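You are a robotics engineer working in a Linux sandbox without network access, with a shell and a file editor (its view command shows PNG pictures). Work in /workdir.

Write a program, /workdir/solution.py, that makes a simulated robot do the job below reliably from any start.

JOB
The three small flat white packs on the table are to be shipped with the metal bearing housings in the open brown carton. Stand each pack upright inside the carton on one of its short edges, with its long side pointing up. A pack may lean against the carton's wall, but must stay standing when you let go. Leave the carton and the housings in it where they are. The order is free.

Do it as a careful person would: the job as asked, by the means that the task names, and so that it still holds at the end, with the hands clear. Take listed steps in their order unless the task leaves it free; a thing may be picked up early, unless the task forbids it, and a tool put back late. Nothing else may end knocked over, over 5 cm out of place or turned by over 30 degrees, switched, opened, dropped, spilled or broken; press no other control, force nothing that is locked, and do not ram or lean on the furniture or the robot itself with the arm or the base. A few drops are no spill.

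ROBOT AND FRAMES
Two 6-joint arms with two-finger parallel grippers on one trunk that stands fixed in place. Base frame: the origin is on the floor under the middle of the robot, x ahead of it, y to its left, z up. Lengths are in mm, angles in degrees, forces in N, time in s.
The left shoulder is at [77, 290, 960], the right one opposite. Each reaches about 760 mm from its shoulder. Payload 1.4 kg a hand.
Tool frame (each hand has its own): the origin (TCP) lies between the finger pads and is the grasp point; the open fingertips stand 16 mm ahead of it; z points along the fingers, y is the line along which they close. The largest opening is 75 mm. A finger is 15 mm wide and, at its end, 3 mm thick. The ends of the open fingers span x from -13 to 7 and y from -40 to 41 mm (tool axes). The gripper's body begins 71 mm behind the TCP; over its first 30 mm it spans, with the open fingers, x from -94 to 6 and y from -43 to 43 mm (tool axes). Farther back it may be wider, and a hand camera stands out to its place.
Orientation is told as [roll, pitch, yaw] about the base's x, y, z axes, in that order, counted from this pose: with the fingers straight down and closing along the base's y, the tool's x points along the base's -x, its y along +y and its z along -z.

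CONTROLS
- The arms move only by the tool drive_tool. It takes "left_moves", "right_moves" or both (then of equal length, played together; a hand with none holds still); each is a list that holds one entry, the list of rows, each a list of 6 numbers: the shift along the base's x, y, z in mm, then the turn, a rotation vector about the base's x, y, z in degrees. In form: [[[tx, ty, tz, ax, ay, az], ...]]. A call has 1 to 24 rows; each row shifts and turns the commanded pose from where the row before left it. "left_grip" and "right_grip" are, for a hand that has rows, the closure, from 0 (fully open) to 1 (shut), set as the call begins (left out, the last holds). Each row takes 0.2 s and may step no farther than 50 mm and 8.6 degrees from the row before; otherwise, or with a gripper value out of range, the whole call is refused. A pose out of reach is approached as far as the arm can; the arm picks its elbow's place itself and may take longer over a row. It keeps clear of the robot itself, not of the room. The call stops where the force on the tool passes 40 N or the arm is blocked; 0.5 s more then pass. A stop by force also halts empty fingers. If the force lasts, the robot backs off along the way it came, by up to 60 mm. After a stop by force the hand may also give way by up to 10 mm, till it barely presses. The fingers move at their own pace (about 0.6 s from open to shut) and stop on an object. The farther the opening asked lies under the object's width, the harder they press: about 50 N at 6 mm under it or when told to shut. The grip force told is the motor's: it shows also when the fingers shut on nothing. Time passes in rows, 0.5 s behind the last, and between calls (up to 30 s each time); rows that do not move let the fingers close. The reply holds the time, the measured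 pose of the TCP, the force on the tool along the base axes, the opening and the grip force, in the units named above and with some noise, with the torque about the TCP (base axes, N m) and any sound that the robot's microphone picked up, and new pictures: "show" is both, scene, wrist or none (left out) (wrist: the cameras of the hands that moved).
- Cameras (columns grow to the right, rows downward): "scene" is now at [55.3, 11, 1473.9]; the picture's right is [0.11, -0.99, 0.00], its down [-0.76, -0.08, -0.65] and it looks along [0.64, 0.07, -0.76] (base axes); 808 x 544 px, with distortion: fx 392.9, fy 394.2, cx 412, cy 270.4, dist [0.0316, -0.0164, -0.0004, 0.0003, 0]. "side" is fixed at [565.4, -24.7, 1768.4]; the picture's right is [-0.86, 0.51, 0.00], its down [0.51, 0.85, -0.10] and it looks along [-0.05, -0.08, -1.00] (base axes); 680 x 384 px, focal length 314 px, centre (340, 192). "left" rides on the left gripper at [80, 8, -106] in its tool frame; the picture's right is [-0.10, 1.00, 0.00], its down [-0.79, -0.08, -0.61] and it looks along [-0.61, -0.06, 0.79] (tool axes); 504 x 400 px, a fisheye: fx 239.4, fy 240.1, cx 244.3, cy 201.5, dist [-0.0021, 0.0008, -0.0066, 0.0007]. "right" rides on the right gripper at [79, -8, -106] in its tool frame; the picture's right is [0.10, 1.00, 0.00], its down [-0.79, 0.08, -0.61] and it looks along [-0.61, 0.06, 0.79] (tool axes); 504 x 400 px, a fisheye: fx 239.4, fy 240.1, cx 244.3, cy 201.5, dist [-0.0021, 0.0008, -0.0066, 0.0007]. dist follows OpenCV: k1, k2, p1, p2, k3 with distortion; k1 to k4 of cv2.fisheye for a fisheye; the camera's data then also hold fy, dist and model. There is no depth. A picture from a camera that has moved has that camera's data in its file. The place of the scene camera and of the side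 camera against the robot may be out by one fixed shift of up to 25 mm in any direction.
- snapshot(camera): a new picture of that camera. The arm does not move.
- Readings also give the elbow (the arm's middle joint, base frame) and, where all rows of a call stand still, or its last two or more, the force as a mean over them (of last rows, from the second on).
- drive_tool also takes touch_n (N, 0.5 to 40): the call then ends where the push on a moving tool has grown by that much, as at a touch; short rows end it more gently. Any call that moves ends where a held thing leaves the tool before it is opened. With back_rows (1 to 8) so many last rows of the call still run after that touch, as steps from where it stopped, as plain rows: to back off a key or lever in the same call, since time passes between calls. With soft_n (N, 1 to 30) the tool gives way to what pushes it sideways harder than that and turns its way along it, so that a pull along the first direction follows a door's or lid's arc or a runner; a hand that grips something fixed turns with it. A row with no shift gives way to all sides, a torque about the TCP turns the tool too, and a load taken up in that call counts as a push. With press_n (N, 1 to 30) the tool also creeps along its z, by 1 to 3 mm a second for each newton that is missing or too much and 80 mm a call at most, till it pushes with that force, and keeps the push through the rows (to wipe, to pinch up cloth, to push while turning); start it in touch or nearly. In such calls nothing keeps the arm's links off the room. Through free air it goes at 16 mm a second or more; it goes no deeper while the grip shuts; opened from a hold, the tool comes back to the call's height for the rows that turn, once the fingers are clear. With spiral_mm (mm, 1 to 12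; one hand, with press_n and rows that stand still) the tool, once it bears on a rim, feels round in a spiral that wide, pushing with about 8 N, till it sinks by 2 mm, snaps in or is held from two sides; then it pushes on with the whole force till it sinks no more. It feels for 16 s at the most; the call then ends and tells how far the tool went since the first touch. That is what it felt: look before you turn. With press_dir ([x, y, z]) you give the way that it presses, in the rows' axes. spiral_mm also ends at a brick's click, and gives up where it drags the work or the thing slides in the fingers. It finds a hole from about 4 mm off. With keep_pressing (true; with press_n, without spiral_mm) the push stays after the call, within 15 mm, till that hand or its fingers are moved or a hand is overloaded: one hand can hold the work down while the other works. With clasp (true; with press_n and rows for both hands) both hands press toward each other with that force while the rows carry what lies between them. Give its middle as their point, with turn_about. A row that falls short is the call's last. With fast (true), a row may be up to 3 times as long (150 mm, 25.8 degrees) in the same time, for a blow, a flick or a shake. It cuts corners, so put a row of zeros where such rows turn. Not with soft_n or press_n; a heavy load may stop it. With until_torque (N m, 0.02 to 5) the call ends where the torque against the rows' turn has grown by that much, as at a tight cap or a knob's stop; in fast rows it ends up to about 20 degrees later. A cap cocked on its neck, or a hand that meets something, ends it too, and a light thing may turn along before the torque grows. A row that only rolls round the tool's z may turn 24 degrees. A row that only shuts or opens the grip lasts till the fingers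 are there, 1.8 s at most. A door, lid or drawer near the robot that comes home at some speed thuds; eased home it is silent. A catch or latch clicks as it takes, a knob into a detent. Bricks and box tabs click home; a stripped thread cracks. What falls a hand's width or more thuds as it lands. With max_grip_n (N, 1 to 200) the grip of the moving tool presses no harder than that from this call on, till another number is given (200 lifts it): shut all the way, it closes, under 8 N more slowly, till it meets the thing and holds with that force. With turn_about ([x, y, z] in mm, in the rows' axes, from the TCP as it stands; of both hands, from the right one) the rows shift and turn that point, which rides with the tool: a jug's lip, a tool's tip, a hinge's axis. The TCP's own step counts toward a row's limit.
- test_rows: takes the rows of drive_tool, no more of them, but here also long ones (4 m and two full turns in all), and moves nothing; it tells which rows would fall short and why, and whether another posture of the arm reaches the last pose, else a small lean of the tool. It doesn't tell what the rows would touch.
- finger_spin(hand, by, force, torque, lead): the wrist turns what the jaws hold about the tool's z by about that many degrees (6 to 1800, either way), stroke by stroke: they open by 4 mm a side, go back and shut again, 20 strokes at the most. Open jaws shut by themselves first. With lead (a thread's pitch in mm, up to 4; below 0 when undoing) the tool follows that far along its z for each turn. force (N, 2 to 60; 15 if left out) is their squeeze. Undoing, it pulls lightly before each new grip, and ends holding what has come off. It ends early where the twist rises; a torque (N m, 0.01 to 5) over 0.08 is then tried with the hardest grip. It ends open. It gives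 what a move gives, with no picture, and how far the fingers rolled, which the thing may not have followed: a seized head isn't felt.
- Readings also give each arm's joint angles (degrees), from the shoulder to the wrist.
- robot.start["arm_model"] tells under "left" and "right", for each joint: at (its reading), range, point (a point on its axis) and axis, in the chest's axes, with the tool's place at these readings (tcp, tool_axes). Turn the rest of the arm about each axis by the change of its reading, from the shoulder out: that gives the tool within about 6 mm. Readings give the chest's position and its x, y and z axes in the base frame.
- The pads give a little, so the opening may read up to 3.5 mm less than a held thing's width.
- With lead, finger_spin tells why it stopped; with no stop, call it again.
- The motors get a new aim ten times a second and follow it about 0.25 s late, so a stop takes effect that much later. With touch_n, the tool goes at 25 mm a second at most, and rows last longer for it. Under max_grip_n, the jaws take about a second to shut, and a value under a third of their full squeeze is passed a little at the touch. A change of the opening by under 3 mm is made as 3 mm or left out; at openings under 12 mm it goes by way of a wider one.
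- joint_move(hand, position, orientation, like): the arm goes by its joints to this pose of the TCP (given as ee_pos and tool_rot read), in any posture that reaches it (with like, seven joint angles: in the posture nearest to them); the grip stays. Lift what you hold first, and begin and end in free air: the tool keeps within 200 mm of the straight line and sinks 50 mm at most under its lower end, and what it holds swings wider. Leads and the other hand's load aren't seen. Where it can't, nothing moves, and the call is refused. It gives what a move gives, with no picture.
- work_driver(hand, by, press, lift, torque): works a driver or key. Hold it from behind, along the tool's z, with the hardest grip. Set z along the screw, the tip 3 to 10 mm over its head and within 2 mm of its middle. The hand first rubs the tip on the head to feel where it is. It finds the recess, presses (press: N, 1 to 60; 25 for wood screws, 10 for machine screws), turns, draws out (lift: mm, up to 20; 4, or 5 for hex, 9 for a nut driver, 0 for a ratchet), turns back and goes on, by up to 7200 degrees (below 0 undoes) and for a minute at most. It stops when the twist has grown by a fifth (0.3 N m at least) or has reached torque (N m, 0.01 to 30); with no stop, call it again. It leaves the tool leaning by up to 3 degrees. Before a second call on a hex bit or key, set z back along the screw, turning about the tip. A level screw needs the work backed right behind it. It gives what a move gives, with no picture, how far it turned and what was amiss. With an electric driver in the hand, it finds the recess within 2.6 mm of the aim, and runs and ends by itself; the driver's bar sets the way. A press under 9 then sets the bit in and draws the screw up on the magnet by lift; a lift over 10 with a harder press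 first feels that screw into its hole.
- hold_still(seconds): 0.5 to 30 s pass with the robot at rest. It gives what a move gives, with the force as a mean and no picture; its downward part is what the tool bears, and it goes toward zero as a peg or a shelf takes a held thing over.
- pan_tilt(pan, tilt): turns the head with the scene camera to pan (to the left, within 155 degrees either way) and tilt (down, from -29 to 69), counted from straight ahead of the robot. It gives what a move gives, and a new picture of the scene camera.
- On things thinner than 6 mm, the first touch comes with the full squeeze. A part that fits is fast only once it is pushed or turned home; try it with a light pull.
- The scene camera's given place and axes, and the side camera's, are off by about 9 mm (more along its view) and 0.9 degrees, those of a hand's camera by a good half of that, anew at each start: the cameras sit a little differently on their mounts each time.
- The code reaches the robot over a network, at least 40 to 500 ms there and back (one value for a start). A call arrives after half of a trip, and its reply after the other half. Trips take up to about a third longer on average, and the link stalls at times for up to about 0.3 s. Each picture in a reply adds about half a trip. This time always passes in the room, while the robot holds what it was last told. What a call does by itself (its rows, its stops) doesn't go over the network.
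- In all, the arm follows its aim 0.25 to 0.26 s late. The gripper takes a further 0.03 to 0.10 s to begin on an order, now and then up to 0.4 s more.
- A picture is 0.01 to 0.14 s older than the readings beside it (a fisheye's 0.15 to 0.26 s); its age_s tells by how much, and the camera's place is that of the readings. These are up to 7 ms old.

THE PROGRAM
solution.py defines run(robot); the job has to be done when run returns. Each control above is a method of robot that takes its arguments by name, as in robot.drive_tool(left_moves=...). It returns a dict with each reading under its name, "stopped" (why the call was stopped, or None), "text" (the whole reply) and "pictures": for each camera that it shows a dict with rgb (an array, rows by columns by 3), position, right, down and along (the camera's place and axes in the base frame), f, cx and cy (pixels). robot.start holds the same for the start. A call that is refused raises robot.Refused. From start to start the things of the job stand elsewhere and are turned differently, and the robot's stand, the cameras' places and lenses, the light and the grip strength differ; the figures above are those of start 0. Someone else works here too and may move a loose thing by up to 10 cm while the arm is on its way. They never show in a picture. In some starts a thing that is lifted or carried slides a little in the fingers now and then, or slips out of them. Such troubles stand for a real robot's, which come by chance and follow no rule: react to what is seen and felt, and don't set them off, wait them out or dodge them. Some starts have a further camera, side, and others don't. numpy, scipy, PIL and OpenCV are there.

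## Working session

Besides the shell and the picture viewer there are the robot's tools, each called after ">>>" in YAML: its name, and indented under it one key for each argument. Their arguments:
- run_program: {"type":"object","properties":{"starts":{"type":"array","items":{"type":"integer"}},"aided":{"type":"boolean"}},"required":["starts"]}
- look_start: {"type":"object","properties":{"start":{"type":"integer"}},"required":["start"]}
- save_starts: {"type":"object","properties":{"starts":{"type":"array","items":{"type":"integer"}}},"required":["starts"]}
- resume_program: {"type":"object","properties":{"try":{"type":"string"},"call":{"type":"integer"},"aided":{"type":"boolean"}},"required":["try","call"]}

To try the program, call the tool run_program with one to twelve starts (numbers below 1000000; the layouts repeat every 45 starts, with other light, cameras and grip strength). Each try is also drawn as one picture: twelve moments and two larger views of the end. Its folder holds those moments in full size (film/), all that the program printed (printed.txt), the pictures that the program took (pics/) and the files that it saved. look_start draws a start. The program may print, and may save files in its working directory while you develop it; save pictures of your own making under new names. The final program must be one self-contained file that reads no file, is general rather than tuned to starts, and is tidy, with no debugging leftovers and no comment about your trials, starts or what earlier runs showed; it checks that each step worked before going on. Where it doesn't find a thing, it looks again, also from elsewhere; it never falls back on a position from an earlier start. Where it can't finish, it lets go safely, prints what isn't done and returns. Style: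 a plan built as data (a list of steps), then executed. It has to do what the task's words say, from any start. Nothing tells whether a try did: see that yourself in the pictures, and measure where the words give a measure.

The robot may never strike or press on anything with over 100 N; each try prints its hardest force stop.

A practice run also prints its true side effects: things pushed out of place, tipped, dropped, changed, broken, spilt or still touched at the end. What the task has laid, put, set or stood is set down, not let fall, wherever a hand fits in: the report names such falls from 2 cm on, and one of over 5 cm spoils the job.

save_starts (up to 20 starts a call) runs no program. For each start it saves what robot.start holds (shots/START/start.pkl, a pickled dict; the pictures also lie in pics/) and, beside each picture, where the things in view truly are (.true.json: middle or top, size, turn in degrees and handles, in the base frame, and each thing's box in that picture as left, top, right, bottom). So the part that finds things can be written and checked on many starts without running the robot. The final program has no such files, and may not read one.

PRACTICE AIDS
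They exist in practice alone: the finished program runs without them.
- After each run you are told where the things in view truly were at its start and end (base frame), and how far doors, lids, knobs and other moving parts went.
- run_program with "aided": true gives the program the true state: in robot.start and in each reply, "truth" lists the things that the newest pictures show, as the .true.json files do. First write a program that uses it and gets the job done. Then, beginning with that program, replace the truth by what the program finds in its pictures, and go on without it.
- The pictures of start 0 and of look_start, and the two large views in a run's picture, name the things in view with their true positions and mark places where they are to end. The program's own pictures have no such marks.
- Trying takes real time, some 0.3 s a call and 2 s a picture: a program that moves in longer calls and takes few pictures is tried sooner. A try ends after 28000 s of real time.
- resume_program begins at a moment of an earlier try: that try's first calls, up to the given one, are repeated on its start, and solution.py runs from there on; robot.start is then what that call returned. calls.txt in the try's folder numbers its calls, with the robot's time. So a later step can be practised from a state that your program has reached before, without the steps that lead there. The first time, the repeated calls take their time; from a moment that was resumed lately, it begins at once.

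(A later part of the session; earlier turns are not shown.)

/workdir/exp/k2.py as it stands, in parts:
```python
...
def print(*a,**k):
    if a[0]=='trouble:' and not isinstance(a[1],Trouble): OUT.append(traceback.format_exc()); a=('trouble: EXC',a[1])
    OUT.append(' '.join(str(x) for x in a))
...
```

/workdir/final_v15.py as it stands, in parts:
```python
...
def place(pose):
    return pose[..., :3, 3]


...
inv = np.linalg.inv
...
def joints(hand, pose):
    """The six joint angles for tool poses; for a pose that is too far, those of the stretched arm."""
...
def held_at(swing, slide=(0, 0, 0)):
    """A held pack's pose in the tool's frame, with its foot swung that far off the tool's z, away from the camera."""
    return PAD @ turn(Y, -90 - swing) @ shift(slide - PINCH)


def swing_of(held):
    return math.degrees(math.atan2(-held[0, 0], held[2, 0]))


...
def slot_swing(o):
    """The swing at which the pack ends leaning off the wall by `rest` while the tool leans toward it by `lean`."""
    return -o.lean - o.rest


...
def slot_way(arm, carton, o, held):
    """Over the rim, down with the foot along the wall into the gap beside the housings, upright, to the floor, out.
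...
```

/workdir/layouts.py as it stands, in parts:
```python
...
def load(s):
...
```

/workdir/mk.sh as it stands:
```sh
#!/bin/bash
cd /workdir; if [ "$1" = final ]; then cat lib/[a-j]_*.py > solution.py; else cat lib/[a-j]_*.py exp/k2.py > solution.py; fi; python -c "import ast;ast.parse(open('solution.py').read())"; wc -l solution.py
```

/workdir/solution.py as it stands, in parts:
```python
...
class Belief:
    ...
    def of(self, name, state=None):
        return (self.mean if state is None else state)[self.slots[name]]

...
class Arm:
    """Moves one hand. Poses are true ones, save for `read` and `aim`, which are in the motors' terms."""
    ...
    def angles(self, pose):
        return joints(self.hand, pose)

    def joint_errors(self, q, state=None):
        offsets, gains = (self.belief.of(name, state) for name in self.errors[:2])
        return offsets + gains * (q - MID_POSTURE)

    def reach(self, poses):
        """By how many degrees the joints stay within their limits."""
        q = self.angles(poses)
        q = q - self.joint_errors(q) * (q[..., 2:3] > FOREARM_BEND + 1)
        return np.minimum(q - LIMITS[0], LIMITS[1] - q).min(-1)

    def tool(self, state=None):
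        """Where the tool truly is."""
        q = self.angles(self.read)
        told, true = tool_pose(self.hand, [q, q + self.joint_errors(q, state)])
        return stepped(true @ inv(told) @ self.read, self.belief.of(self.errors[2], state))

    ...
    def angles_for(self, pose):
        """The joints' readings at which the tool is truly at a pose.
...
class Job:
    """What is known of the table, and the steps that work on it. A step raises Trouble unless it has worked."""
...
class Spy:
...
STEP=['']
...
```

```bash
cd /workdir && cat exp/k2.py | head -150; cat lib/a_geom.py
```

```text
import pickle,sys,traceback,builtins
np.set_printoptions(precision=1,suppress=True,linewidth=200)
LOG=[]; OUT=[]; JOB=[]
def print(*a,**k):
    if a[0]=='trouble:' and not isinstance(a[1],Trouble): OUT.append(traceback.format_exc()); a=('trouble: EXC',a[1])
    OUT.append(' '.join(str(x) for x in a))
class Spy:
    def __init__(s,robot): s.r=robot; s.start=robot.start; s.shot=None; s.t=0; s.n=0; s.truth={}
    def __getattr__(s,n):
        f=getattr(s.r,n)
        if n=='Refused': return f
        def g(**k):
            r=f(**k); s.n+=1; s.t=r.get('time_s',s.t)
            if r.get('pictures'):
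                s.shot=r
                for t in r.get('truth') or []:
                    if t['name']=='open carton': s.truth['c']=t
            if n in ('drive_tool','joint_move'):
                odd=[l for l in r['text'].split('\n') if not l.startswith(('left_','right_','time_s','chest','head pan')) and 'allow a turn' not in l and l.strip()]
                odd=[l for l in odd if 'so far' not in l]
                if odd:
                    h='left' if 'left_moves' in k or k.get('hand')=='left' else 'right'; print('    TEXT',s.n,' | '.join(odd)[:120],r[h+'_ee_pos'],r[h+'_tool_rot'],r[h+'_contact_force'])
            return r
        return g
def true_carton(robot):
    c=robot.truth['c']; Ct=on_table(*c['centre'][:2],c['yaw'])
    return Ct@turn(Z,180) if abs((heading(JOB[0].carton)-c['yaw']+180)%360-180)>90 else Ct
def truth_text(robot,pose):
    ps=[t for t in (robot.shot.get('truth') or []) if t['name']=='blister pack']
    e=place(inv(JOB[0].carton)@pose); s=f" est(c) {e}"
    if not ps or 'c' not in robot.truth: return s
    p=min(ps,key=lambda t:np.linalg.norm(np.array(t['centre'])-place(pose))); t=place(inv(true_carton(robot))@shift(p['centre']))
    return s+f" true-est {t-e} tilt {p['tilt']}"
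def wrap(name,after):
    f=globals()[name]
    def g(*a,**k):
        r=f(*a,**k); after(r,*a); return r
    globals()[name]=g
def entry(eye,tag):
    j=JOB[0]; B=j.belief
    e=dict(tag=tag,pic=eye.robot.shot['pictures'][getattr(eye,'hand','scene')],truth=eye.robot.shot.get('truth'),cam=eye.camera(),carton=j.carton if 'carton' in B.slots else None,standing=[inv(j.carton)@p for p in j.standing_poses()],step=STEP[0])
    if hasattr(eye,'hand'): e.update(tool=eye.tool(),opening=eye.opening,mount=eye.mount(),held=eye.held,hand=eye.hand)
    if LOG and LOG[-1]['pic'] is e['pic']: e['tag']=LOG[-1]['tag']+' '+tag if tag not in LOG[-1]['tag'] else LOG[-1]['tag']; LOG[-1]={**LOG[-1],**e}
    else: LOG.append(e)
    return LOG[-1]
def a_carton(r,eye,view,*a):
    entry(eye,'c'); s=f"  [{len(LOG)-1}] carton {r:.2f} {a or ''} {eye.belief.of('carton')}"
    if getattr(eye,'held',None) is not None: s+=f" swing {swing_of(eye.held):.1f} pinch {place(inv(eye.held)@PAD)}"+truth_text(eye.robot,eye.tool()@eye.held)
    print(s)
def a_pack(r,arm,view,*a):
    e=entry(arm,'p'); e['pack']=pack_pose(arm.belief); print(f"  [{len(LOG)-1}] pack {r:.0f} {'F'*bool(arm.flipped)} {arm.belief.of('pack')}"+truth_text(arm.robot,e['pack']))
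HELD=[]
def a_held(r,arm,view,*a):
    entry(arm,'h'); HELD.append(f"{SC[0]:.2f}")
SC=[0]
wrap('search',lambda r,*a:SC.__setitem__(0,r[1]))
wrap('see_standing',lambda r,S,slot:(print("  standing",'/'.join(WM),np.array(r or 0,float),truth_text(JOB[0].head.robot,standing_pose(S[-1][1],slot))),WM.clear()))
WM=[]; wrap('wall_match',lambda r,*a:WM.append(f"{r[1]:.2f}"))
wrap('see_carton',a_carton); wrap('see_pack',a_pack); wrap('see_held',a_held)
_sh=Job.sight_held
def sight_held(s,arm):
    b=swing_of(arm.held); HELD.clear(); r=_sh(s,arm); OUT[-1]+=f" (was {b:.0f}; {' '.join(HELD)})"; return r
Job.sight_held=sight_held
wrap('see_fingertips',lambda r,arm:print('  tips',r,arm.belief.of(arm.errors[3])))
wrap('find_housings',lambda r,*a:print('  housings',[tuple(int(v) for v in x) for x in r]))
def a_stray(r,views,*a):
    print(f"  stray {r[1]:.1f} n{len(views)} tilt {np.degrees(np.arccos(abs(r[0][2,2]))):.0f} up {np.degrees(np.arccos(abs(r[0][2,0]))):.0f}",truth_text(JOB[0].head.robot,r[0])); LOG[-1]['stray']=r[0]
wrap('find_stray',a_stray)
_fp=Job.fishing_plan
def fishing_plan(s,arm,*a):
    r=_fp(s,arm,*a)
    if not a: print('   fishing',arm.hand,r and short(types.SimpleNamespace(**{k:v for k,v in vars(r).items() if k!='way'})))
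    return r
Job.fishing_plan=fishing_plan
def short(r): return r and ' '.join(f"{k}={round(float(v),1) if isinstance(v,(int,float,np.number)) else '('+short(v)+')' if isinstance(v,types.SimpleNamespace) else (place(v) if len(v)==4 else v[-1]) if np.ndim(v)==2 else getattr(v,'hand',v)}" for k,v in vars(r).items() if k!='grip')
wrap('plan_nudge',lambda r,arm,p,m,*a:print('   nudge',arm.hand,m,short(r)))
for nm in ('plan_pivot','plan_handover','plan_drag'): wrap(nm,lambda r,*a,nm=nm:STEP[0]!='plan' and print('  ',nm,short(r)))
_settle=Arm.settle
def settle(s,pose,*a,**k):
    n=s.robot.n; r=_settle(s,pose,*a,**k); fn=sys._getframe(1).f_code.co_name
    if fn in ('lower','fish','nudge') or r>6: print(f"    {fn} #{s.robot.n} n{s.robot.n-n} off {step_between(pose,s.tool())[:3]} F {s.reply[s.hand+'_contact_force']} w {s.opening} q {s.reply[s.hand+'_joint angles'][3]:.0f}")
    return r
Arm.settle=settle
_drive=Arm.drive
def drive(s,*a,**k):
    _drive(s,*a,**k)
    ps=[t['centre'] for t in s.reply.get('truth') or [] if t['name']=='blister pack']
    if s.held is not None and ps and 'c' in s.robot.truth:
        e=place(true_carton(s.robot)@inv(JOB[0].carton)@s.tool()@s.held); d=min((np.array(p)-e for p in ps),key=np.linalg.norm)
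        if 16<np.linalg.norm(d)<80: print(f"    DRIFT #{s.robot.n} {sys._getframe(2).f_code.co_name} {d} q3 {s.reply[s.hand+'_joint angles'][3]}")
Arm.drive=drive
STEP=['']
def execute(plan):
    for step in plan:
        STEP[0]=step.action.__name__
        if STEP[0] not in ('confirm_slot','park','search_lost','search'): print(f"#{JOB[0].head.robot.n} t{JOB[0].head.robot.t}",step.what,*[short(a) if hasattr(a,'cost') else getattr(a,'hand',a) for a in step.arguments if not isinstance(a,list)])
        step.action(*step.arguments)
    STEP[0]='plan'
_init=Job.__init__
def init(s,robot): JOB.append(s); _init(s,robot)
Job.__init__=init
_run=run
def run(robot):
    spy=Spy(robot)
    if not all(c in (robot.start.get('pictures') or {}) for c in ('left','right','scene')):
        spy.start={**robot.hold_still(seconds=0.5),'pictures':{c:robot.snapshot(camera=c)['pictures'][c] for c in ('left','right','scene')}}
    try: _run(spy)
    except Exception: print(traceback.format_exc()); print('trouble: CRASH')
    finally:
        if 'c' in spy.truth:
            spy.pan_tilt(pan=0,tilt=52); seen={}
            for l in LOG[-8:]+[dict(truth=spy.shot.get('truth'))]:
                for t in l['truth'] or []:
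                    if t['name']=='blister pack' and l.get('held') is None: seen[tuple(t['centre'])]=t
            print('done',[f"{place(inv(true_carton(spy))@shift(c)).round()} {t['tilt']}" for c,t in seen.items() if abs(place(inv(true_carton(spy))@shift(c))[1])<72 and abs(place(inv(true_carton(spy))@shift(c))[0])<112])
        pickle.dump(LOG[:110],open('log.pkl','wb')); open('log.txt','w').write('\n'.join(OUT)+'\n')
        builtins.print('\n'.join(l[:130] for l in OUT if l.lower().startswith(('trouble','not done','done'))))
"""Stands the three blister packs upright in the carton, between its walls and the housings.

A pack is gripped on the table, turned upright between the pads against the carton's outside and lowered along a wall.
Each round builds a list of steps from what the cameras show and executes it; a step that fails ends the round.
"""
import collections
import contextlib
import copy
import functools
import itertools
import math
import types

import cv2
import numpy as np
from scipy.spatial.transform import Rotation

# ----------------------------------------------------------------------------- the things (mm)

TABLE = 750.0                            # height of the table top
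TABLE_WIDTH = 700.0
PACK = np.array([70.0, 50.0, 16.0])      # a white card on top of a clear blister
CARTON = np.array([224.0, 144.0, 112.0])
RIM = TABLE + CARTON[2]
FLOOR = TABLE + 3.0                      # the carton's floor
WALL = 3.0
HOUSINGS, HOUSING = 6, np.array([50.0, 40.0, 20.0])
PRESS_BACK, PRESS_UP = 475.0, 130.0      # the press overhangs the table so far from its front edge, and so high
CABLE_OUT, CABLE_UP = 90.0, 230.0        # a cable stands out so far from the press, from this height on
BOSS = (13.0, 30.0)                      # radius of the bearing on a housing, and its height over the table
PLATE = 23.0                             # height of a housing's flat top over the table

# ----------------------------------------------------------------------------- poses (4 x 4)

X, Y, Z = np.eye(3)


def unit(v):
    return v / np.maximum(np.linalg.norm(v, axis=-1, keepdims=True), 1e-9)


def shift(v):
    v = np.asarray(v, float)
    pose = np.tile(np.eye(4), v.shape[:-1] + (1, 1))
    pose[..., :3, 3] = v
    return pose


def turn(axis, degrees=1.0):
    v = np.radians(np.asarray(degrees, float))[..., None] * np.asarray(axis, float)
    angle = np.linalg.norm(v, axis=-1)[..., None, None]
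    cross = np.zeros(v.shape[:-1] + (4, 4))
    cross[..., [2, 0, 1], [1, 2, 0]], cross[..., [1, 2, 0], [2, 0, 1]] = v, -v
    return np.eye(4) + np.sinc(angle / np.pi) * cross + np.sinc(angle / 2 / np.pi) ** 2 / 2 * cross @ cross


def vector(x, y, z):
    return np.stack(np.broadcast_arrays(x, y, z), -1)


def place(pose):
    return pose[..., :3, 3]


def distance(a, b):
    return np.linalg.norm(place(a) - place(b), axis=-1)


def heading(pose):
    return math.degrees(math.atan2(pose[1, 0], pose[0, 0]))


def carry(pose, points):
    return np.asarray(points, float) @ np.swapaxes(pose[..., :3, :3], -1, -2) + pose[..., None, :3, 3]


def put(tool, part, target):
    """The tool, shifted so that a part that it carries lies at the target."""
    return shift(place(target) - place(tool @ part)) @ tool


def step_between(a, b):
    """Shift and rotation vector, in the base's axes, that lead from pose a to pose b."""
    return np.r_[place(b) - place(a), np.degrees(Rotation.from_matrix(b[:3, :3] @ a[:3, :3].T).as_rotvec())]


def stepped(pose, step):
    out = turn(step[3:]) @ pose
    out[:3, 3] = place(pose) + step[:3]
    return out


def with_slope(function, x, among=None):
    """A function's value at x and its derivatives there."""
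    value = function(x)
    slope = np.zeros((len(value), len(x)))
    for i in range(len(x)) if among is None else among:
        slope[:, i] = (function(x + 0.02 * (np.arange(len(x)) == i)) - value) / 0.02
    return value, slope


def on_table(x, y, yaw, height=0.0):
    return shift(vector(x, y, TABLE + height)) @ turn(Z, yaw)


inv = np.linalg.inv
DOWN = turn(Y, 180)

# ----------------------------------------------------------------------------- the arms' reach

SIDE = {"left": 1.0, "right": -1.0}
OTHER = {"left": "right", "right": "left"}
UPPER_ARM, FOREARM, FOREARM_BEND = 264.0, math.hypot(245.0, 60.0), math.degrees(math.atan2(60.0, 245.0))
WRIST = np.array([-44.0, 0.0, -166.3])   # in the tool's frame
LIMITS = np.array([[-148, -88, 29, -88, 2, -118], [173, 118, 175, 88, 178, 118]])


def shoulder(hand):
    return np.array([60.0, 300.0 * SIDE[hand], 960.0])


def joints(hand, pose):
    """The six joint angles for tool poses; for a pose that is too far, those of the stretched arm."""
    x, z = pose[..., :3, 0], pose[..., :3, 2]
    wrist = place(pose @ shift(WRIST)) - shoulder(hand)
    swing = np.arctan2(wrist[..., 1], wrist[..., 0])
    c, s = np.cos(swing), np.sin(swing)
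    lean = np.arcsin(np.clip(z[..., 1] * c - z[..., 0] * s, -1, 1))
    pitch = np.arctan2(z[..., 0] * c + z[..., 1] * s, -z[..., 2])
    x_out, x_side = x[..., 0] * c + x[..., 1] * s, x[..., 1] * c - x[..., 0] * s
    roll = np.arctan2((x_out * np.sin(pitch) - x[..., 2] * np.cos(pitch)) * np.sin(lean) - x_side * np.cos(lean),
                      -x_out * np.cos(pitch) - x[..., 2] * np.sin(pitch))
    out = np.hypot(wrist[..., 0], wrist[..., 1]) - 20.0 - 74.0 * np.sin(pitch)
    up = wrist[..., 2] + 74.0 * np.cos(pitch)
    span = np.hypot(out, up)
    bend = np.arccos(np.clip((span ** 2 - UPPER_ARM ** 2 - FOREARM ** 2) / (2 * UPPER_ARM * FOREARM), -1, 1))
    q2 = np.degrees(np.arctan2(out, up) - np.arctan2(FOREARM * np.sin(bend), UPPER_ARM + FOREARM * np.cos(bend)))
    q3 = np.degrees(bend) + FOREARM_BEND
    swing, lean, pitch, roll = np.degrees([swing, lean, pitch, roll])
    side = SIDE[hand]
    return np.stack([-side * swing, q2, q3, 180.0 - pitch - q2 - q3, 90 + side * lean, side * roll], -1)


def bearing(hand, pose):
    """The direction in which a place lies from the shoulder."""
    way = place(pose) - shoulder(hand)
    return np.degrees(np.arctan2(way[..., 1], way[..., 0]))


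def leaning_axis(hand, pose):
    """The level axis about which a tool is turned so that it points farther out from the shoulder."""
    return unit(np.cross(place(pose) - shoulder(hand), Z))


def tool_pose(hand, q):
    """The tool's pose for joint angles."""
    q1, q2, q3, q4, q5, q6 = np.moveaxis(np.asarray(q, float), -1, 0)
    side = SIDE[hand]
    return (shift(shoulder(hand)) @ turn(Z, -side * q1) @ shift(20 * X) @ turn(Y, q2) @ shift(UPPER_ARM * Z)
            @ turn(Y, q3) @ shift([-60, 0, 245]) @ turn(Y, q4) @ shift(74 * Z) @ turn(X, side * (90 - q5))
            @ turn(Z, -side * q6) @ shift(-WRIST))
```

```bash
cd /workdir && python - <<'E'
import pickle
L=pickle.load(open('runs/067_start354/log.pkl','rb'))
print(type(L), len(L))
e=L[118] if isinstance(L,list) else None
print(type(e), e.keys() if hasattr(e,'keys') else e)
E
```

```text
<class 'list'> 110Traceback (most recent call last):
  File "<stdin>", line 4, in <module>
IndexError: list index out of range
```

```bash
cd /workdir && cat lib/g_room.py lib/d_belief.py; cat > t120.py <<'E'
import pickle,types,numpy as np
np.set_printoptions(precision=1,suppress=True,linewidth=200)
exec(open('final_v15.py').read())
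L=pickle.load(open('runs/067_start354/log.pkl','rb'))
e=L[43]; carton=e['carton']; held=e['held']
arm=types.SimpleNamespace(hand='left')
s=types.SimpleNamespace(wall=3,along=48.,tip=0.,lean=10.,rest=3.,drop=0.,arch=0.,slope=0.,inward=28.)
for h in (held_at(slot_swing(s)),held):
    print(swing_of(h),place(h))
    for p in slot_way(arm,carton,s,h): print(place(p),joints('left',p), place(inv(carton)@p@h))
for i in (52,61,62,63):
    e=L[i]; print(i,place(e['tool']),joints('left',e['tool']))
E
python t120.py; grep -n "TEXT" runs/067_start354/log.txt | head; ls runs/067_start354 runs/066_start354
```

```text
# ----------------------------------------------------------------------------- room for the hand

Block = collections.namedtuple("Block", "pose half rounding shell", defaults=(0.0, 0.0))


@functools.lru_cache
def hand_spheres(opening):
    """Centres and radii of spheres that cover the edges of the fingers, the gripper, its camera and the wrist."""
    corners = finger_points(opening, 1)
    edges = {(0, 4): 17, (1, 5): 14, (2, 7): 6, (3, 9): 9, (7, 8): 3, (9, 10): 2, (5, 9): 7, (6, 10): 7, (1, 3): 2}
    finger = np.concatenate([np.linspace(corners[a], corners[b], count) for (a, b), count in edges.items()])
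    parts = [(finger, 0), (finger * [1, -1, 1], 0), (np.linspace((-94, -43, -64), (-94, 43, -64), 5), 0),
             (np.array(list(itertools.product((-94, -44, 6), (-43, 0, 43), (-76, -101)))), 0),
             (np.linspace((-44, 0, -100), (-44, 0, -170), 4), 35), (np.linspace((0, 0, -116), (70, 0, -116), 5), 12),
             (np.array([(84, -6, -115), (84, 6, -115)]), 16), (np.array([(-44, 0, -205), (-44, 0, -240)]), 42)]
    return np.concatenate([p for p, _ in parts]), np.concatenate([np.full(len(p), float(r)) for p, r in parts])


def gap(poses, points, block):
    """Distance from a block of points that ride on the poses. A block may be rounded, or a shell with no top."""
    x, y, z = np.moveaxis(abs(carry(inv(block.pose) @ poses, points)) - block.half, -1, 0)
    flat = np.hypot(np.maximum(x, 0), np.maximum(y, 0)) + np.minimum(np.maximum(x, y), 0) - block.rounding
    if block.shell:
        flat = abs(flat + block.shell / 2) - block.shell / 2
    return np.hypot(np.maximum(flat, 0), np.maximum(z, 0)) + np.minimum(np.maximum(flat, z), 0)


def room(tools, opening, blocks):
    """The least distance to the blocks from the hand and from the motor ahead of the wrist, for each tool pose."""
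    centres, radii = hand_spheres(round(opening))
    motors = shift(carry(tools, [WRIST])[..., 0, :] + 60 * np.cross(tools[..., :3, 2], Y))
    return np.min([np.minimum((gap(tools, centres, block) - radii).min(-1), gap(motors, [0 * X], block)[..., 0] - 40)
                   for block in blocks], axis=0)


PACK_POINTS = np.array(list(itertools.product(np.linspace(-1, 1, 7), (-1, 0, 1), (-1, 1)))) * PACK / 2


def pack_room(packs, blocks):
    return np.min([gap(packs, PACK_POINTS, block).min(-1) for block in blocks], axis=0)


def pack_block(pack):
    return Block(pack, PACK / 2)


def carton_block(carton, shell=0.0):
    return Block(carton_middle(carton), CARTON / 2, 0.0, shell)


def housing_blocks(carton, housings):
    bosses = [Block(carton @ shift([x, y, 0]), BOSS[1] * Z, BOSS[0]) for x, y in housings]
    return bosses + [Block(carton, CARTON / 2 * (X + Y) + PLATE * Z)]


def press_blocks(face):
    """The press's body, its cable, and the space under it in which its legs stand."""
    half = np.array([400, 1000, 400])
    return [Block(face @ shift([back + 400, 0, up + 400]), half)
            for back, up in ((0, PRESS_UP), (-CABLE_OUT, CABLE_UP), (35, 0))]


TABLE_BLOCK = Block(shift([0, 0, TABLE / 2]), np.array([2000, 2000, TABLE / 2]))
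TRUNK = [Block(shift(800 * Z), np.array([170, 560, 72])), Block(shift(1100 * Z), 400 * Z, 60),
         *(Block(shift(shoulder(hand)), 80 * Z, 75) for hand in SIDE)]


class Choices(types.SimpleNamespace):
    """Candidates for a move: one array for each of its measures."""

    def __getitem__(self, which):
        return Choices(**{name: values[which] for name, values in vars(self).items()})

    def __len__(self):
        return len(next(iter(vars(self).values())))

    def __add__(self, other):
        return Choices(**{name: np.concatenate([values, vars(other)[name]]) for name, values in vars(self).items()})

    def times(self, **ranges):
        """Each candidate with every combination of further measures."""
        which, *grids = np.meshgrid(np.arange(len(self)), *ranges.values(), indexing="ij")
        return Choices(**{**vars(self[which.ravel()]), **{name: grid.ravel() for name, grid in zip(ranges, grids)}})

    def rank(self, group):
        """How many in its group come before each candidate, by cost."""
        order = np.lexsort((self.cost, group))
        return (np.arange(len(order)) - np.searchsorted(group[order], group[order]))[np.argsort(order)]

    def cheapest_of(self, group, count=1):
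        return self[self.rank(group) < count]

    def in_order(self):
        return [types.SimpleNamespace(**vars(self[i])) for i in np.argsort(self.cost)]

    def cheapest(self):
        return self[[self.cost.argmin()]].in_order()[0] if len(self) else None


def choices(**ranges):
    return Choices(cost=np.zeros(1)).times(**ranges)

# ----------------------------------------------------------------------------- what is known, and how well

WOBBLE = np.array([1.5, 1.5, 1.5, 0.3, 0.3, 0.3])
MID_POSTURE = np.array([25.0, 35.0, 70.0, 40.0, 90.0, 0.0])


class Belief:
    """A Kalman filter over the errors of both arms and their cameras and the places of things on the table."""

    def __init__(self):
        self.mean, self.cover, self.slots = np.zeros(0), np.zeros((0, 0)), {}

    def start(self, name, value, spread):
        if name not in self.slots:
            self.slots[name] = len(self.mean) + np.arange(len(spread))
            self.mean, self.cover = np.pad(self.mean, (0, len(spread))), np.pad(self.cover, (0, len(spread)))
        self.fade(name, 0.0, spread)
        self.mean[self.slots[name]] = value

    def fade(self, name, keep, spread):
        i = self.slots[name]
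        self.mean[i] *= keep
        self.cover[i] *= keep
        self.cover[:, i] *= keep
        self.cover[i, i] += (1 - keep ** 2) * np.square(spread)

    def loosen(self, name, spread):
        self.cover[self.slots[name], self.slots[name]] += np.square(spread)

    def of(self, name, state=None):
        return (self.mean if state is None else state)[self.slots[name]]

    def among(self, names):
        return np.concatenate([self.slots[name] for name in names])

    def doubt(self, pose_of, names):
        """A pose that follows from the state, with its covariance."""
        pose = pose_of(self.mean)
        slope = with_slope(lambda state: step_between(pose, pose_of(state)), self.mean, self.among(names))[1]
        return pose, slope @ self.cover @ slope.T

    def observe(self, miss, names, limit=np.inf):
        """Takes in residuals of unit noise, unless they would strain the state by more than `limit`."""
        state, firmness = self.mean, inv(self.cover)
        for _ in range(3):
            r, slope = with_slope(miss, state, self.among(names))
            cover = inv(firmness + slope.T @ slope)
            state = state - cover @ (slope.T @ r + firmness @ (state - self.mean))
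        if (state - self.mean) @ firmness @ (state - self.mean) > limit:
            return False
        self.mean, self.cover = state, (cover + cover.T) / 2
        return True

-13.000000000000005 [ 8.1  0.  31.7]
[484.8 192.4 944.2] [13.7 50.6 39.6 86.8 90.4  6.9] [ 48.   27.  162.1]
[476.5 193.4 918.2] [13.8 45.8 54.2 77.  90.4  7. ] [ 48.   35.4 136.1]
[468.2 194.4 893.2] [13.9 43.3 64.3 69.5 90.4  7.1] [ 48.   43.8 111.1]
[460.  195.4 870.2] [14.  41.9 72.  63.2 90.4  7.2] [48.  52.  88.1]
[453.1 196.2 852.2] [14.2 41.1 77.4 58.5 90.4  7.4] [48.  59.  70.1]
[454.1 196.1 827.2] [14.1 43.1 79.9 54.  90.4  7.3] [48.  58.  45.1]
[453.7 196.1 829.2] [14.5 36.4 90.4 43.2 91.3  7.6] [48.  54.4 46.5]
[453.7 196.1 820.2] [14.5 37.2 91.3 41.6 91.3  7.6] [48.  54.4 37.5]
[449.9 196.6 852.2] [14.6 33.8 89.2 47.1 91.3  7.7] [48.  58.3 69.5]
-17.500000000000007 [14.1  0.  34.9]
[493.2 191.4 946.5] [13.5 56.  29.  92.  90.4  6.7] [ 48.   24.5 160.9]
[484.9 192.4 920.5] [13.7 48.9 48.3 79.9 90.4  6.9] [ 48.   32.9 134.9]
[476.5 193.4 895.5] [13.8 45.7 59.6 71.7 90.4  7. ] [ 48.   41.3 109.9]
[468.4 194.4 872.5] [13.9 43.9 67.9 65.2 90.4  7.1] [48.  49.5 86.9]
[461.4 195.2 854.5] [14.  43.  73.6 60.4 90.4  7.2] [48.  56.5 68.9]
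[462.4 195.1 829.5] [14.  44.9 76.3 55.9 90.4  7.2] [48.  55.5 43.9]
[461.7 195.2 832.5] [14.4 37.8 87.3 45.  91.3  7.5] [48.  51.8 45.7]
[461.7 195.2 823.5] [14.4 38.6 88.2 43.3 91.3  7.5] [48.  51.8 36.7]
[457.9 195.6 855.5] [14.4 35.2 86.  48.8 91.3  7.5] [48.  55.6 68.7]
52 [517.2 187.6 936.7] [13.4 53.6 35.5 81.9 90.6  6.4]
61 [505.6 188.7 947.9] [13.5 51.8 36.1 84.3 90.3  7.1]
62 [499.1 189.6 940.3] [13.5 51.9 37.9 84.5 90.2  6.9]
63 [507.1 188.6 949.5] [13.5 51.4 36.5 83.7 90.4  6.9]
203:    TEXT 346 stopped in row 3 (right hand): the held thing left the tool; the commanded pose is now the measured one [479.8, -115.1, 797.2] [1.1, -44.9, 50.9] [-0.2, -1.1, 0.1]
runs/066_start354:
calls.txt
film
film.png
pics
printed.txt
solution.py

runs/067_start354:
calls.txt
film
film.png
log.pkl
log.txt
pics
printed.txt
solution.py
```

```bash
cd /workdir && ./mk.sh && cat >> solution.py <<'E'

_drive2=Arm.drive
def drive(s,aims,*a,**k):
    n=s.robot.n
    try: _drive2(s,aims,*a,**k)
    finally:
        if n>=116:
            print('  D',n,s.robot.n,'aim',place(aims[-1]) if len(aims) else None,s.angles(aims[-1]) if len(aims) else None,'\n     read',place(s.read),s.angles(s.read),s.reply[s.hand+'_joint angles'],'\n     tool',place(s.tool()),'err',s.joint_errors(s.angles(s.read)),s.belief.of(s.errors[2]))
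Arm.drive=drive
_ga=Spy.__getattr__
def ga(s,n):
    g=_ga(s,n)
    if n not in ('drive_tool','joint_move'): return g
    def h(**k):
        r=g(**k)
        if s.n>=117: print('   R',s.n,n,[l for l in r['text'].split('\n') if not l.startswith(('right_','time_s','chest','head pan','left_con','left_mom','left_grip','left_fin'))])
        if s.n>=124: raise KeyboardInterrupt
        return r
    return h
Spy.__getattr__=ga
_run3=run
def run(robot):
    try: _run3(robot)
    except KeyboardInterrupt: pass
E
```

```text
2467 solution.py
```

>>> run_program:
  starts: [354]
  aided: true

```text
start 354: the program ran to its end; ended at 309 s after 125 calls; force stops 0; side effects: blister is still touched; picture: runs/068_start354/film.png
truly, at the start (base frame, mm): blister pack middle [499.0, -97.0, 758.0], turned -127.0 degrees; housing carton top [510.0, 140.0, 753.0], turned 83.0 degrees; blister pack middle [674.0, 203.0, 758.0], turned 34.0 degrees; blister pack middle [561.0, 326.0, 758.0], turned -87.0 degrees; bearing in the bearing housing middle [488.0, 207.0, 776.0], slid to 0.0 (shut 0.0, open 7.0); bearing housing middle [488.0, 207.0, 763.0], turned 82.0 degrees; bearing in the bearing housing middle [482.0, 140.0, 776.0], slid to 0.0 (shut 0.0, open 7.0); open carton middle [510.0, 140.0, 806.0], turned 83.0 degrees; bearing housing middle [482.0, 140.0, 763.0], turned 83.0 degrees; roll of hazard tape middle [405.0, 424.0, 774.0], turned -90.0 degrees; bearing in the bearing housing middle [475.0, 80.0, 776.0], slid to 0.0 (shut 0.0, open 7.0); bearing in the bearing housing middle [546.0, 199.0, 776.0], slid to 0.0 (shut 0.0, open 7.0); bearing housing middle [475.0, 80.0, 763.0], turned 83.0 degrees; bearing in the bearing housing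 middle [537.0, 139.0, 776.0], slid to 0.0 (shut 0.0, open 7.0); bearing housing middle [546.0, 199.0, 763.0], turned 84.0 degrees; bearing housing middle [537.0, 139.0, 763.0], turned 83.0 degrees
truly, at the end (base frame, mm): blister pack middle [499.0, -97.0, 758.0], turned -127.0 degrees; housing carton top [510.0, 140.0, 753.0], turned 83.0 degrees; blister pack middle [674.0, 203.0, 758.0], turned 34.0 degrees; blister pack middle [419.0, 152.0, 844.0], turned -8.0 degrees; bearing in the bearing housing middle [483.0, 140.0, 776.0], slid to 0.0 (shut 0.0, open 7.0); open carton middle [510.0, 140.0, 806.0], turned 83.0 degrees; bearing housing middle [483.0, 140.0, 763.0], turned 83.0 degrees; bearing in the bearing housing middle [488.0, 207.0, 776.0], slid to 0.0 (shut 0.0, open 7.0); bearing in the bearing housing middle [475.0, 80.0, 776.0], slid to 0.0 (shut 0.0, open 7.0); bearing housing middle [488.0, 207.0, 763.0], turned 82.0 degrees; bearing housing middle [475.0, 80.0, 763.0], turned 83.0 degrees; bearing in the bearing housing middle [537.0, 139.0, 776.0], slid to 0.0 (shut 0.0, open 7.0); bearing housing middle [537.0, 139.0, 763.0], turned 83.0 degrees; bearing in the bearing housing middle [546.0, 199.0, 776.0], slid to 0.0 (shut 0.0, open 7.0); bearing in the bearing housing middle [526.0, 69.0, 776.0], slid to 0.0 (shut 0.0, open 7.0); bearing housing middle [546.0, 199.0, 763.0], turned 84.0 degrees
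truly, parts that move: bearing in the bearing housing slides from 0 (shut) to 7 (open) mm: 0 at the start, 0 to 0 on the way, 0 at the end
done []
```

```bash
cd /workdir && tail -40 runs/068_start354/log.txt | cut -c1-600
```

```text
  [40] carton 0.96  [498.8 142.9  83.4]
  [41] carton 0.98  [499.4 142.5  83.3]
  stray 8.1 n2 tilt 9 up 82  est(c) [  81.6 -153.1   14.7] true-est [ 1.  -2.  -6.7] tilt 0
  [42] carton 0.98  [499.4 143.   83.3]
  [43] carton 0.93  [499.8 142.5  83.3]
  [44] carton 0.93  [499.9 142.5  83.3]
  stray 7.2 n4 tilt 6 up 85  est(c) [  81.1 -154.8   10.5] true-est [ 1.4 -0.3 -2.5] tilt 0
#101 t241.1 grip the pack with the left hand left 1
  [45] pack 1  [548.9 326.1  93.1] est(c) [188.2 -27.    8. ] true-est [ 2.6 -1.   0. ] tilt 0
  [46] pack 1  [548.2 326.8  93.1] est(c) [188.9 -26.    8. ] true-est [ 1.9 -2.   0. ] tilt 0
  [47] pack 1  [548.3 325.8  93. ] est(c) [188.  -26.1   8. ] true-est [ 2.8 -1.8  0. ] tilt 0
#115 t290.4 turn the pack upright left -13
   plan_pivot cost=6.7 wall=3.0 along=0.0 tip=0.0 tilt=0.0 extra=0.0
   R 117 drive_tool ['left_ee_pos: [410.7, 146.3, 945.2]', 'left_tool_rot: [-0.9, -20.6, -3.0]', 'left_joint angles: [24.2, 15.5, 0.0, 94.7, 50.2, 96.4, 20.0]', 'left_elbow: [142.1, 263.0, 1214.1]', "left joints allow a turn about the tool's z of: [140.0, -100.0]"]
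  [48] carton 0.90  [500.  142.4  83.3] swing 49.8 pinch [-18.7   0.    4. ] est(c) [  0.8  85.1 171.4] true-est [-0.  -1.4 -8.4] tilt 31 (was 50; )
   R 119 drive_tool ['left_ee_pos: [371.1, 151.4, 880.3]', 'left_tool_rot: [0.6, -4.0, -3.5]', 'left_joint angles: [23.9, 24.7, 0.0, 96.7, 55.0, 91.9, 20.4]', 'left_elbow: [179.1, 247.1, 1200.0]', "left joints allow a turn about the tool's z of: [140.0, -100.0]"]
  D 118 119 aim [369.4 151.2 877.6] [24.2 25.2 96.8 55.  92.1 20.4] 
     read [371.1 151.4 880.3] [23.9 24.8 96.7 55.  92.  20.4] [23.9, 24.7, 0.0, 96.7, 55.0, 91.9, 20.4] 
     tool [358. 160. 882.] err [-0.9  0.2 -0.1  3.4 -1.9 -4.2] [-0.5 -0.2 -0.   0.1 -0.  -0.2]
   R 120 drive_tool ['left_ee_pos: [402.2, 147.6, 855.1]', 'left_tool_rot: [0.8, -2.6, -3.5]', 'left_joint angles: [22.5, 34.1, 0.0, 88.5, 55.2, 91.7, 19.1]', 'left_elbow: [215.0, 236.0, 1179.0]', "left joints allow a turn about the tool's z of: [140.0, -100.0]"]
  D 119 120 aim [406.4 147.1 856.4] [22.3 34.1 88.1 54.8 91.5 18.9] 
     read [402.2 147.6 855.1] [22.5 34.1 88.5 55.2 91.6 19. ] [22.5, 34.1, 0.0, 88.5, 55.2, 91.7, 19.1] 
     tool [389.1 156.3 857.1] err [-0.9  0.2 -0.1  3.4 -1.9 -4.2] [-0.4 -0.1 -0.   0.  -0.  -0.1]
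   R 121 drive_tool ['left_ee_pos: [402.8, 147.9, 855.0]', 'left_tool_rot: [0.9, -2.9, -3.4]', 'left_joint angles: [22.5, 34.0, 0.0, 88.6, 54.9, 91.8, 19.2]', 'left_elbow: [215.0, 236.0, 1179.0]', "left joints allow a turn about the tool's z of: [140.0, -100.0]"]
  D 120 121 aim [411.3 146.8 861.8] [22.3 33.2 88.1 54.1 92.1 19.5] 
     read [402.8 147.9 855. ] [22.5 34.  88.7 54.9 91.8 19.1] [22.5, 34.0, 0.0, 88.6, 54.9, 91.8, 19.2] 
     tool [389.7 156.6 857. ] err [-0.9  0.2 -0.1  3.4 -1.9 -4.2] [-0.4 -0.1 -0.   0.  -0.  -0.1]
   R 122 drive_tool ['left_ee_pos: [402.9, 147.9, 855.5]', 'left_tool_rot: [0.9, -2.9, -3.3]', 'left_joint angles: [22.5, 34.0, 0.0, 88.6, 55.0, 91.8, 19.2]', 'left_elbow: [215.0, 236.0, 1179.0]', "left joints allow a turn about the tool's z of: [140.0, -100.0]"]
  D 121 122 aim [414.2 145.4 864.5] [22.3 32.8 87.9 53.7 92.2 19.5] 
     read [402.9 147.9 855.5] [22.5 34.  88.6 55.  91.8 19.2] [22.5, 34.0, 0.0, 88.6, 55.0, 91.8, 19.2] 
     tool [389.8 156.6 857.5] err [-0.9  0.2 -0.1  3.4 -1.9 -4.2] [-0.4 -0.1 -0.   0.  -0.  -0.1]
   R 123 drive_tool ['left_ee_pos: [403.2, 147.8, 856.1]', 'left_tool_rot: [0.9, -3.0, -3.3]', 'left_joint angles: [22.5, 33.9, 0.0, 88.6, 55.0, 91.8, 19.2]', 'left_elbow: [214.0, 236.0, 1179.0]', "left joints allow a turn about the tool's z of: [140.0, -100.0]"]
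  D 122 123 aim [415.9 144.5 866.8] [22.4 32.5 87.8 53.5 92.2 19.5] 
     read [403.2 147.8 856.1] [22.5 33.9 88.5 55.  91.8 19.2] [22.5, 33.9, 0.0, 88.6, 55.0, 91.8, 19.2] 
     tool [390.1 156.5 858. ] err [-0.9  0.2 -0.1  3.4 -1.9 -4.2] [-0.4 -0.1 -0.   0.  -0.  -0.1]
   R 124 drive_tool ['left_ee_pos: [419.7, 144.8, 881.2]', 'left_tool_rot: [0.7, -6.0, -3.8]', 'left_joint angles: [22.3, 33.1, 0.0, 83.5, 57.9, 92.5, 18.5]', 'left_elbow: [211.9, 237.1, 1181.1]', "left joints allow a turn about the tool's z of: [140.0, -100.0]"]
  D 123 124 aim [433.4 140.9 891.6] [22.4 32.3 82.3 56.3 93.3 18.5] 
     read [403.2 147.8 856.1] [22.5 33.9 88.5 55.  91.8 19.2] [22.5, 33.9, 0.0, 88.6, 55.0, 91.8, 19.2] 
     tool [390.1 156.5 858. ] err [-0.9  0.2 -0.1  3.4 -1.9 -4.2] [-0.4 -0.1 -0.   0.  -0.  -0.1]
done []
```

```bash
cd /workdir && ./mk.sh && cat >> solution.py <<'E'

_drive2=Arm.drive
def drive(s,aims,*a,**k):
    n=s.robot.n
    try: _drive2(s,aims,*a,**k)
    finally:
        if STEP[0]=='lower':
            print('  D',n,s.robot.n,'aim',place(aims[-1]) if len(aims) else None,s.angles(aims[-1]) if len(aims) else None,'\n     read',place(s.read),s.angles(s.read),'\n     tool',place(s.tool()),'err',s.joint_errors(s.angles(s.read)),s.belief.of(s.errors[2]))
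Arm.drive=drive
_tr=Job.travel
def travel(s,arm,goal):
    if STEP[0]=='lower': print('  GOAL',place(goal),arm.angles(goal),arm.angles_for(goal),arm.reach(goal))
    _tr(s,arm,goal)
Job.travel=travel
_ga=Spy.__getattr__
CNT=[0]
def ga(s,n):
    g=_ga(s,n)
    if n not in ('drive_tool','joint_move'): return g
    def h(**k):
        r=g(**k)
        if STEP[0]=='lower':
            print('   R',s.n,n,[l for l in r['text'].split('\n') if not l.startswith(('right_','time_s','chest','head pan','left_con','left_mom','left_grip','left_fin','left_elb','left joints allow'))])
            CNT[0]+=1
        if CNT[0]>=8: raise KeyboardInterrupt
        return r
    return h
Spy.__getattr__=ga
_run3=run
def run(robot):
    try: _run3(robot)
    except KeyboardInterrupt: pass
E
```

```text
2467 solution.py
```

>>> run_program:
  starts: [354]
  aided: true

```text
start 354: the program ran to its end; ended at 319 s after 134 calls; force stops 0; side effects: blister is still touched; picture: runs/069_start354/film.png
truly, at the start (base frame, mm): blister pack middle [499.0, -97.0, 758.0], turned -127.0 degrees; housing carton top [510.0, 140.0, 753.0], turned 83.0 degrees; blister pack middle [674.0, 203.0, 758.0], turned 34.0 degrees; blister pack middle [561.0, 326.0, 758.0], turned -87.0 degrees; bearing in the bearing housing middle [488.0, 207.0, 776.0], slid to 0.0 (shut 0.0, open 7.0); bearing housing middle [488.0, 207.0, 763.0], turned 82.0 degrees; bearing in the bearing housing middle [482.0, 140.0, 776.0], slid to 0.0 (shut 0.0, open 7.0); open carton middle [510.0, 140.0, 806.0], turned 83.0 degrees; bearing housing middle [482.0, 140.0, 763.0], turned 83.0 degrees; roll of hazard tape middle [405.0, 424.0, 774.0], turned -90.0 degrees; bearing in the bearing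 housing middle [475.0, 80.0, 776.0], slid to 0.0 (shut 0.0, open 7.0); bearing in the bearing housing middle [546.0, 199.0, 776.0], slid to 0.0 (shut 0.0, open 7.0); bearing housing middle [475.0, 80.0, 763.0], turned 83.0 degrees; bearing in the bearing housing middle [537.0, 139.0, 776.0], slid to 0.0 (shut 0.0, open 7.0); bearing housing middle [546.0, 199.0, 763.0], turned 84.0 degrees; bearing housing middle [537.0, 139.0, 763.0], turned 83.0 degrees
truly, at the end (base frame, mm): blister pack middle [499.0, -97.0, 758.0], turned -127.0 degrees; housing carton top [510.0, 140.0, 753.0], turned 83.0 degrees; blister pack middle [674.0, 203.0, 758.0], turned 34.0 degrees; blister pack middle [527.0, 183.0, 896.0], turned 179.0 degrees; open carton middle [510.0, 140.0, 806.0], turned 83.0 degrees; bearing in the bearing housing middle [546.0, 199.0, 776.0], slid to 0.0 (shut 0.0, open 7.0); bearing in the bearing housing middle [537.0, 139.0, 776.0], slid to 0.0 (shut 0.0, open 7.0); bearing in the bearing housing middle [488.0, 207.0, 776.0], slid to 0.0 (shut 0.0, open 7.0); bearing in the bearing housing middle [483.0, 140.0, 776.0], slid to 0.0 (shut 0.0, open 7.0); bearing housing middle [546.0, 199.0, 763.0], turned 84.0 degrees; bearing housing middle [537.0, 139.0, 763.0], turned 83.0 degrees; bearing housing middle [488.0, 207.0, 763.0], turned 82.0 degrees; bearing housing middle [483.0, 140.0, 763.0], turned 83.0 degrees; bearing in the bearing housing middle [526.0, 69.0, 776.0], slid to 0.0 (shut 0.0, open 7.0); bearing in the bearing housing middle [475.0, 80.0, 776.0], slid to 0.0 (shut 0.0, open 7.0); bearing housing middle [526.0, 69.0, 763.0], turned 81.0 degrees
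truly, parts that move: bearing in the bearing housing slides from 0 (shut) to 7 (open) mm: 0 at the start, 0 to 0 on the way, 0 at the end
trouble: the left hand did not get where it should
done ['[ 45. -12. 146.] 97']
```

```bash
cd /workdir && d=$(ls -d runs/*_start354 | tail -1); grep -n -A60 "stand the pack" $d/log.txt | cut -c1-500 | head -70
```

```text
79:#121 t278.5 stand the pack in the carton left cost=0.4 wall=3.0 along=48.0 tip=0.0 lean=10.0 rest=3.0 drop=0.0 arch=0.0 slope=0.0 inward=28.0 hand=left
80-  GOAL [496.9 192.4 942.2] [13.3 57.6 26.9 92.5 90.3  6.7] [14.4 55.1 31.2 86.5 92.2 11. ] -2.5145278730682605
81-   R 122 drive_tool ['left_ee_pos: [544.0, 171.6, 944.6]', 'left_tool_rot: [-0.9, -15.6, -3.0]', 'left_joint angles: [14.6, 56.2, 0.0, 28.9, 79.4, 92.2, 11.2]']
82-  D 121 122 aim [508.5 181.4 940.3] [14.7 55.6 30.8 86.9 92.6 11.3] 
83-     read [544.  171.6 944.6] [14.6 56.2 28.9 79.5 92.2 11.2] 
84-     tool [530.8 182.3 942.3] err [-1.1 -0.   0.4  3.2 -2.  -4.3] [-0.2  0.5  0.1  0.1 -0.1 -0. ]
85-   R 123 joint_move ['left_ee_pos: [546.5, 171.5, 943.7]', 'left_tool_rot: [-1.0, -16.1, -2.9]', 'left_joint angles: [14.6, 56.2, 0.0, 29.1, 78.7, 92.3, 11.2]']
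86-   R 124 drive_tool ['left_ee_pos: [530.5, 174.7, 939.6]', 'left_tool_rot: [-0.5, -12.4, -3.1]', 'left_joint angles: [14.6, 54.9, 0.0, 32.2, 80.5, 91.9, 11.2]']
87-  D 123 124 aim [507.8 179.7 940.4] [14.7 55.4 31.2 86.7 91.9 11.3] 
88-     read [530.5 174.7 939.6] [14.6 55.1 31.9 80.7 92.  11.2] 
89-     tool [517.3 185.1 938.2] err [-1.1 -0.   0.4  3.2 -2.  -4.3] [-0.2  0.4  0.1  0.1 -0.  -0. ]
90-   R 125 joint_move ['left_ee_pos: [532.1, 174.6, 933.6]', 'left_tool_rot: [-0.3, -12.2, -3.1]', 'left_joint angles: [14.6, 55.7, 0.0, 32.2, 80.1, 92.1, 11.3]']
91-trouble: the left hand did not get where it should
92-#125 t288.5 survey the table
93-  [47] carton 0.83 (110, 0.8) [500.4 145.9  83.5] swing -22.3 pinch [-26.2   0.    5.8] est(c) [103.5  44.4 265.7] true-est [ 1.1 -2.3 -1.7] tilt 87
94-  [48] carton 0.98 (25, 0.7) [500.5 143.6  83.3] swing -22.3 pinch [-26.2   0.    5.8] est(c) [-62.9   3.2 219.3] true-est [-0.6 -2.9 -3.3] tilt 94
95-#129 t298.1 turn the pack upright left -13
96:#129 t298.1 stand the pack in the carton left cost=0.4 wall=3.0 along=48.0 tip=0.0 lean=10.0 rest=3.0 drop=0.0 arch=0.0 slope=0.0 inward=28.0 hand=left
97-  GOAL [497.9 192.2 942.2] [13.3 58.5 25.2 93.3 90.3  6.6] [14.5 55.1 31.1 86.5 92.2 11. ] -4.344951297218444
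98-   R 130 drive_tool ['left_ee_pos: [539.7, 173.9, 943.5]', 'left_tool_rot: [-0.8, -14.6, -3.0]', 'left_joint angles: [14.4, 55.5, 0.0, 30.3, 79.7, 92.1, 11.1]']
99-  D 129 130 aim [509.4 182.9 940.8] [14.3 55.6 30.7 86.8 91.8 10.7] 
100-     read [539.7 173.9 943.5] [14.5 55.6 30.2 79.8 92.1 11.1] 
101-     tool [526.6 184.7 941.3] err [-1.1 -0.1  0.5  3.1 -2.  -4.3] [ 0.   0.5 -0.1  0.1 -0.1  0. ]
102-   R 131 joint_move ['left_ee_pos: [541.1, 172.5, 942.1]', 'left_tool_rot: [-0.8, -14.9, -3.0]', 'left_joint angles: [14.6, 55.6, 0.0, 30.4, 79.2, 92.2, 11.2]']
103-   R 132 drive_tool ['left_ee_pos: [528.8, 175.4, 942.6]', 'left_tool_rot: [-0.4, -12.4, -3.3]', 'left_joint angles: [14.6, 54.4, 0.0, 32.5, 80.9, 92.0, 11.1]']
104-  D 131 132 aim [508.5 179.4 940.6] [14.7 55.7 30.6 86.8 91.9 11.2] 
105-     read [528.8 175.4 942.6] [14.6 54.5 32.3 81.  92.  11. ] 
106-     tool [515.7 186.  941. ] err [-1.1 -0.1  0.5  3.1 -2.  -4.3] [ 0.   0.5 -0.1  0.1 -0.1  0. ]
107-   R 133 drive_tool ['left_ee_pos: [537.7, 176.8, 941.3]', 'left_tool_rot: [-0.2, -13.9, -3.1]', 'left_joint angles: [14.3, 55.5, 0.0, 30.8, 80.0, 92.5, 10.9]']
108-  D 132 133 aim [511.9 184.9 938.5] [14.2 56.1 30.3 86.6 92.6 10.6] 
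109-     read [528.8 175.4 942.6] [14.6 54.5 32.3 81.  92.  11. ] 
110-     tool [515.7 186.  941. ] err [-1.1 -0.1  0.5  3.1 -2.  -4.3] [ 0.   0.5 -0.1  0.1 -0.1  0. ]
111-done ['[ 45. -12. 146.] 97']
```

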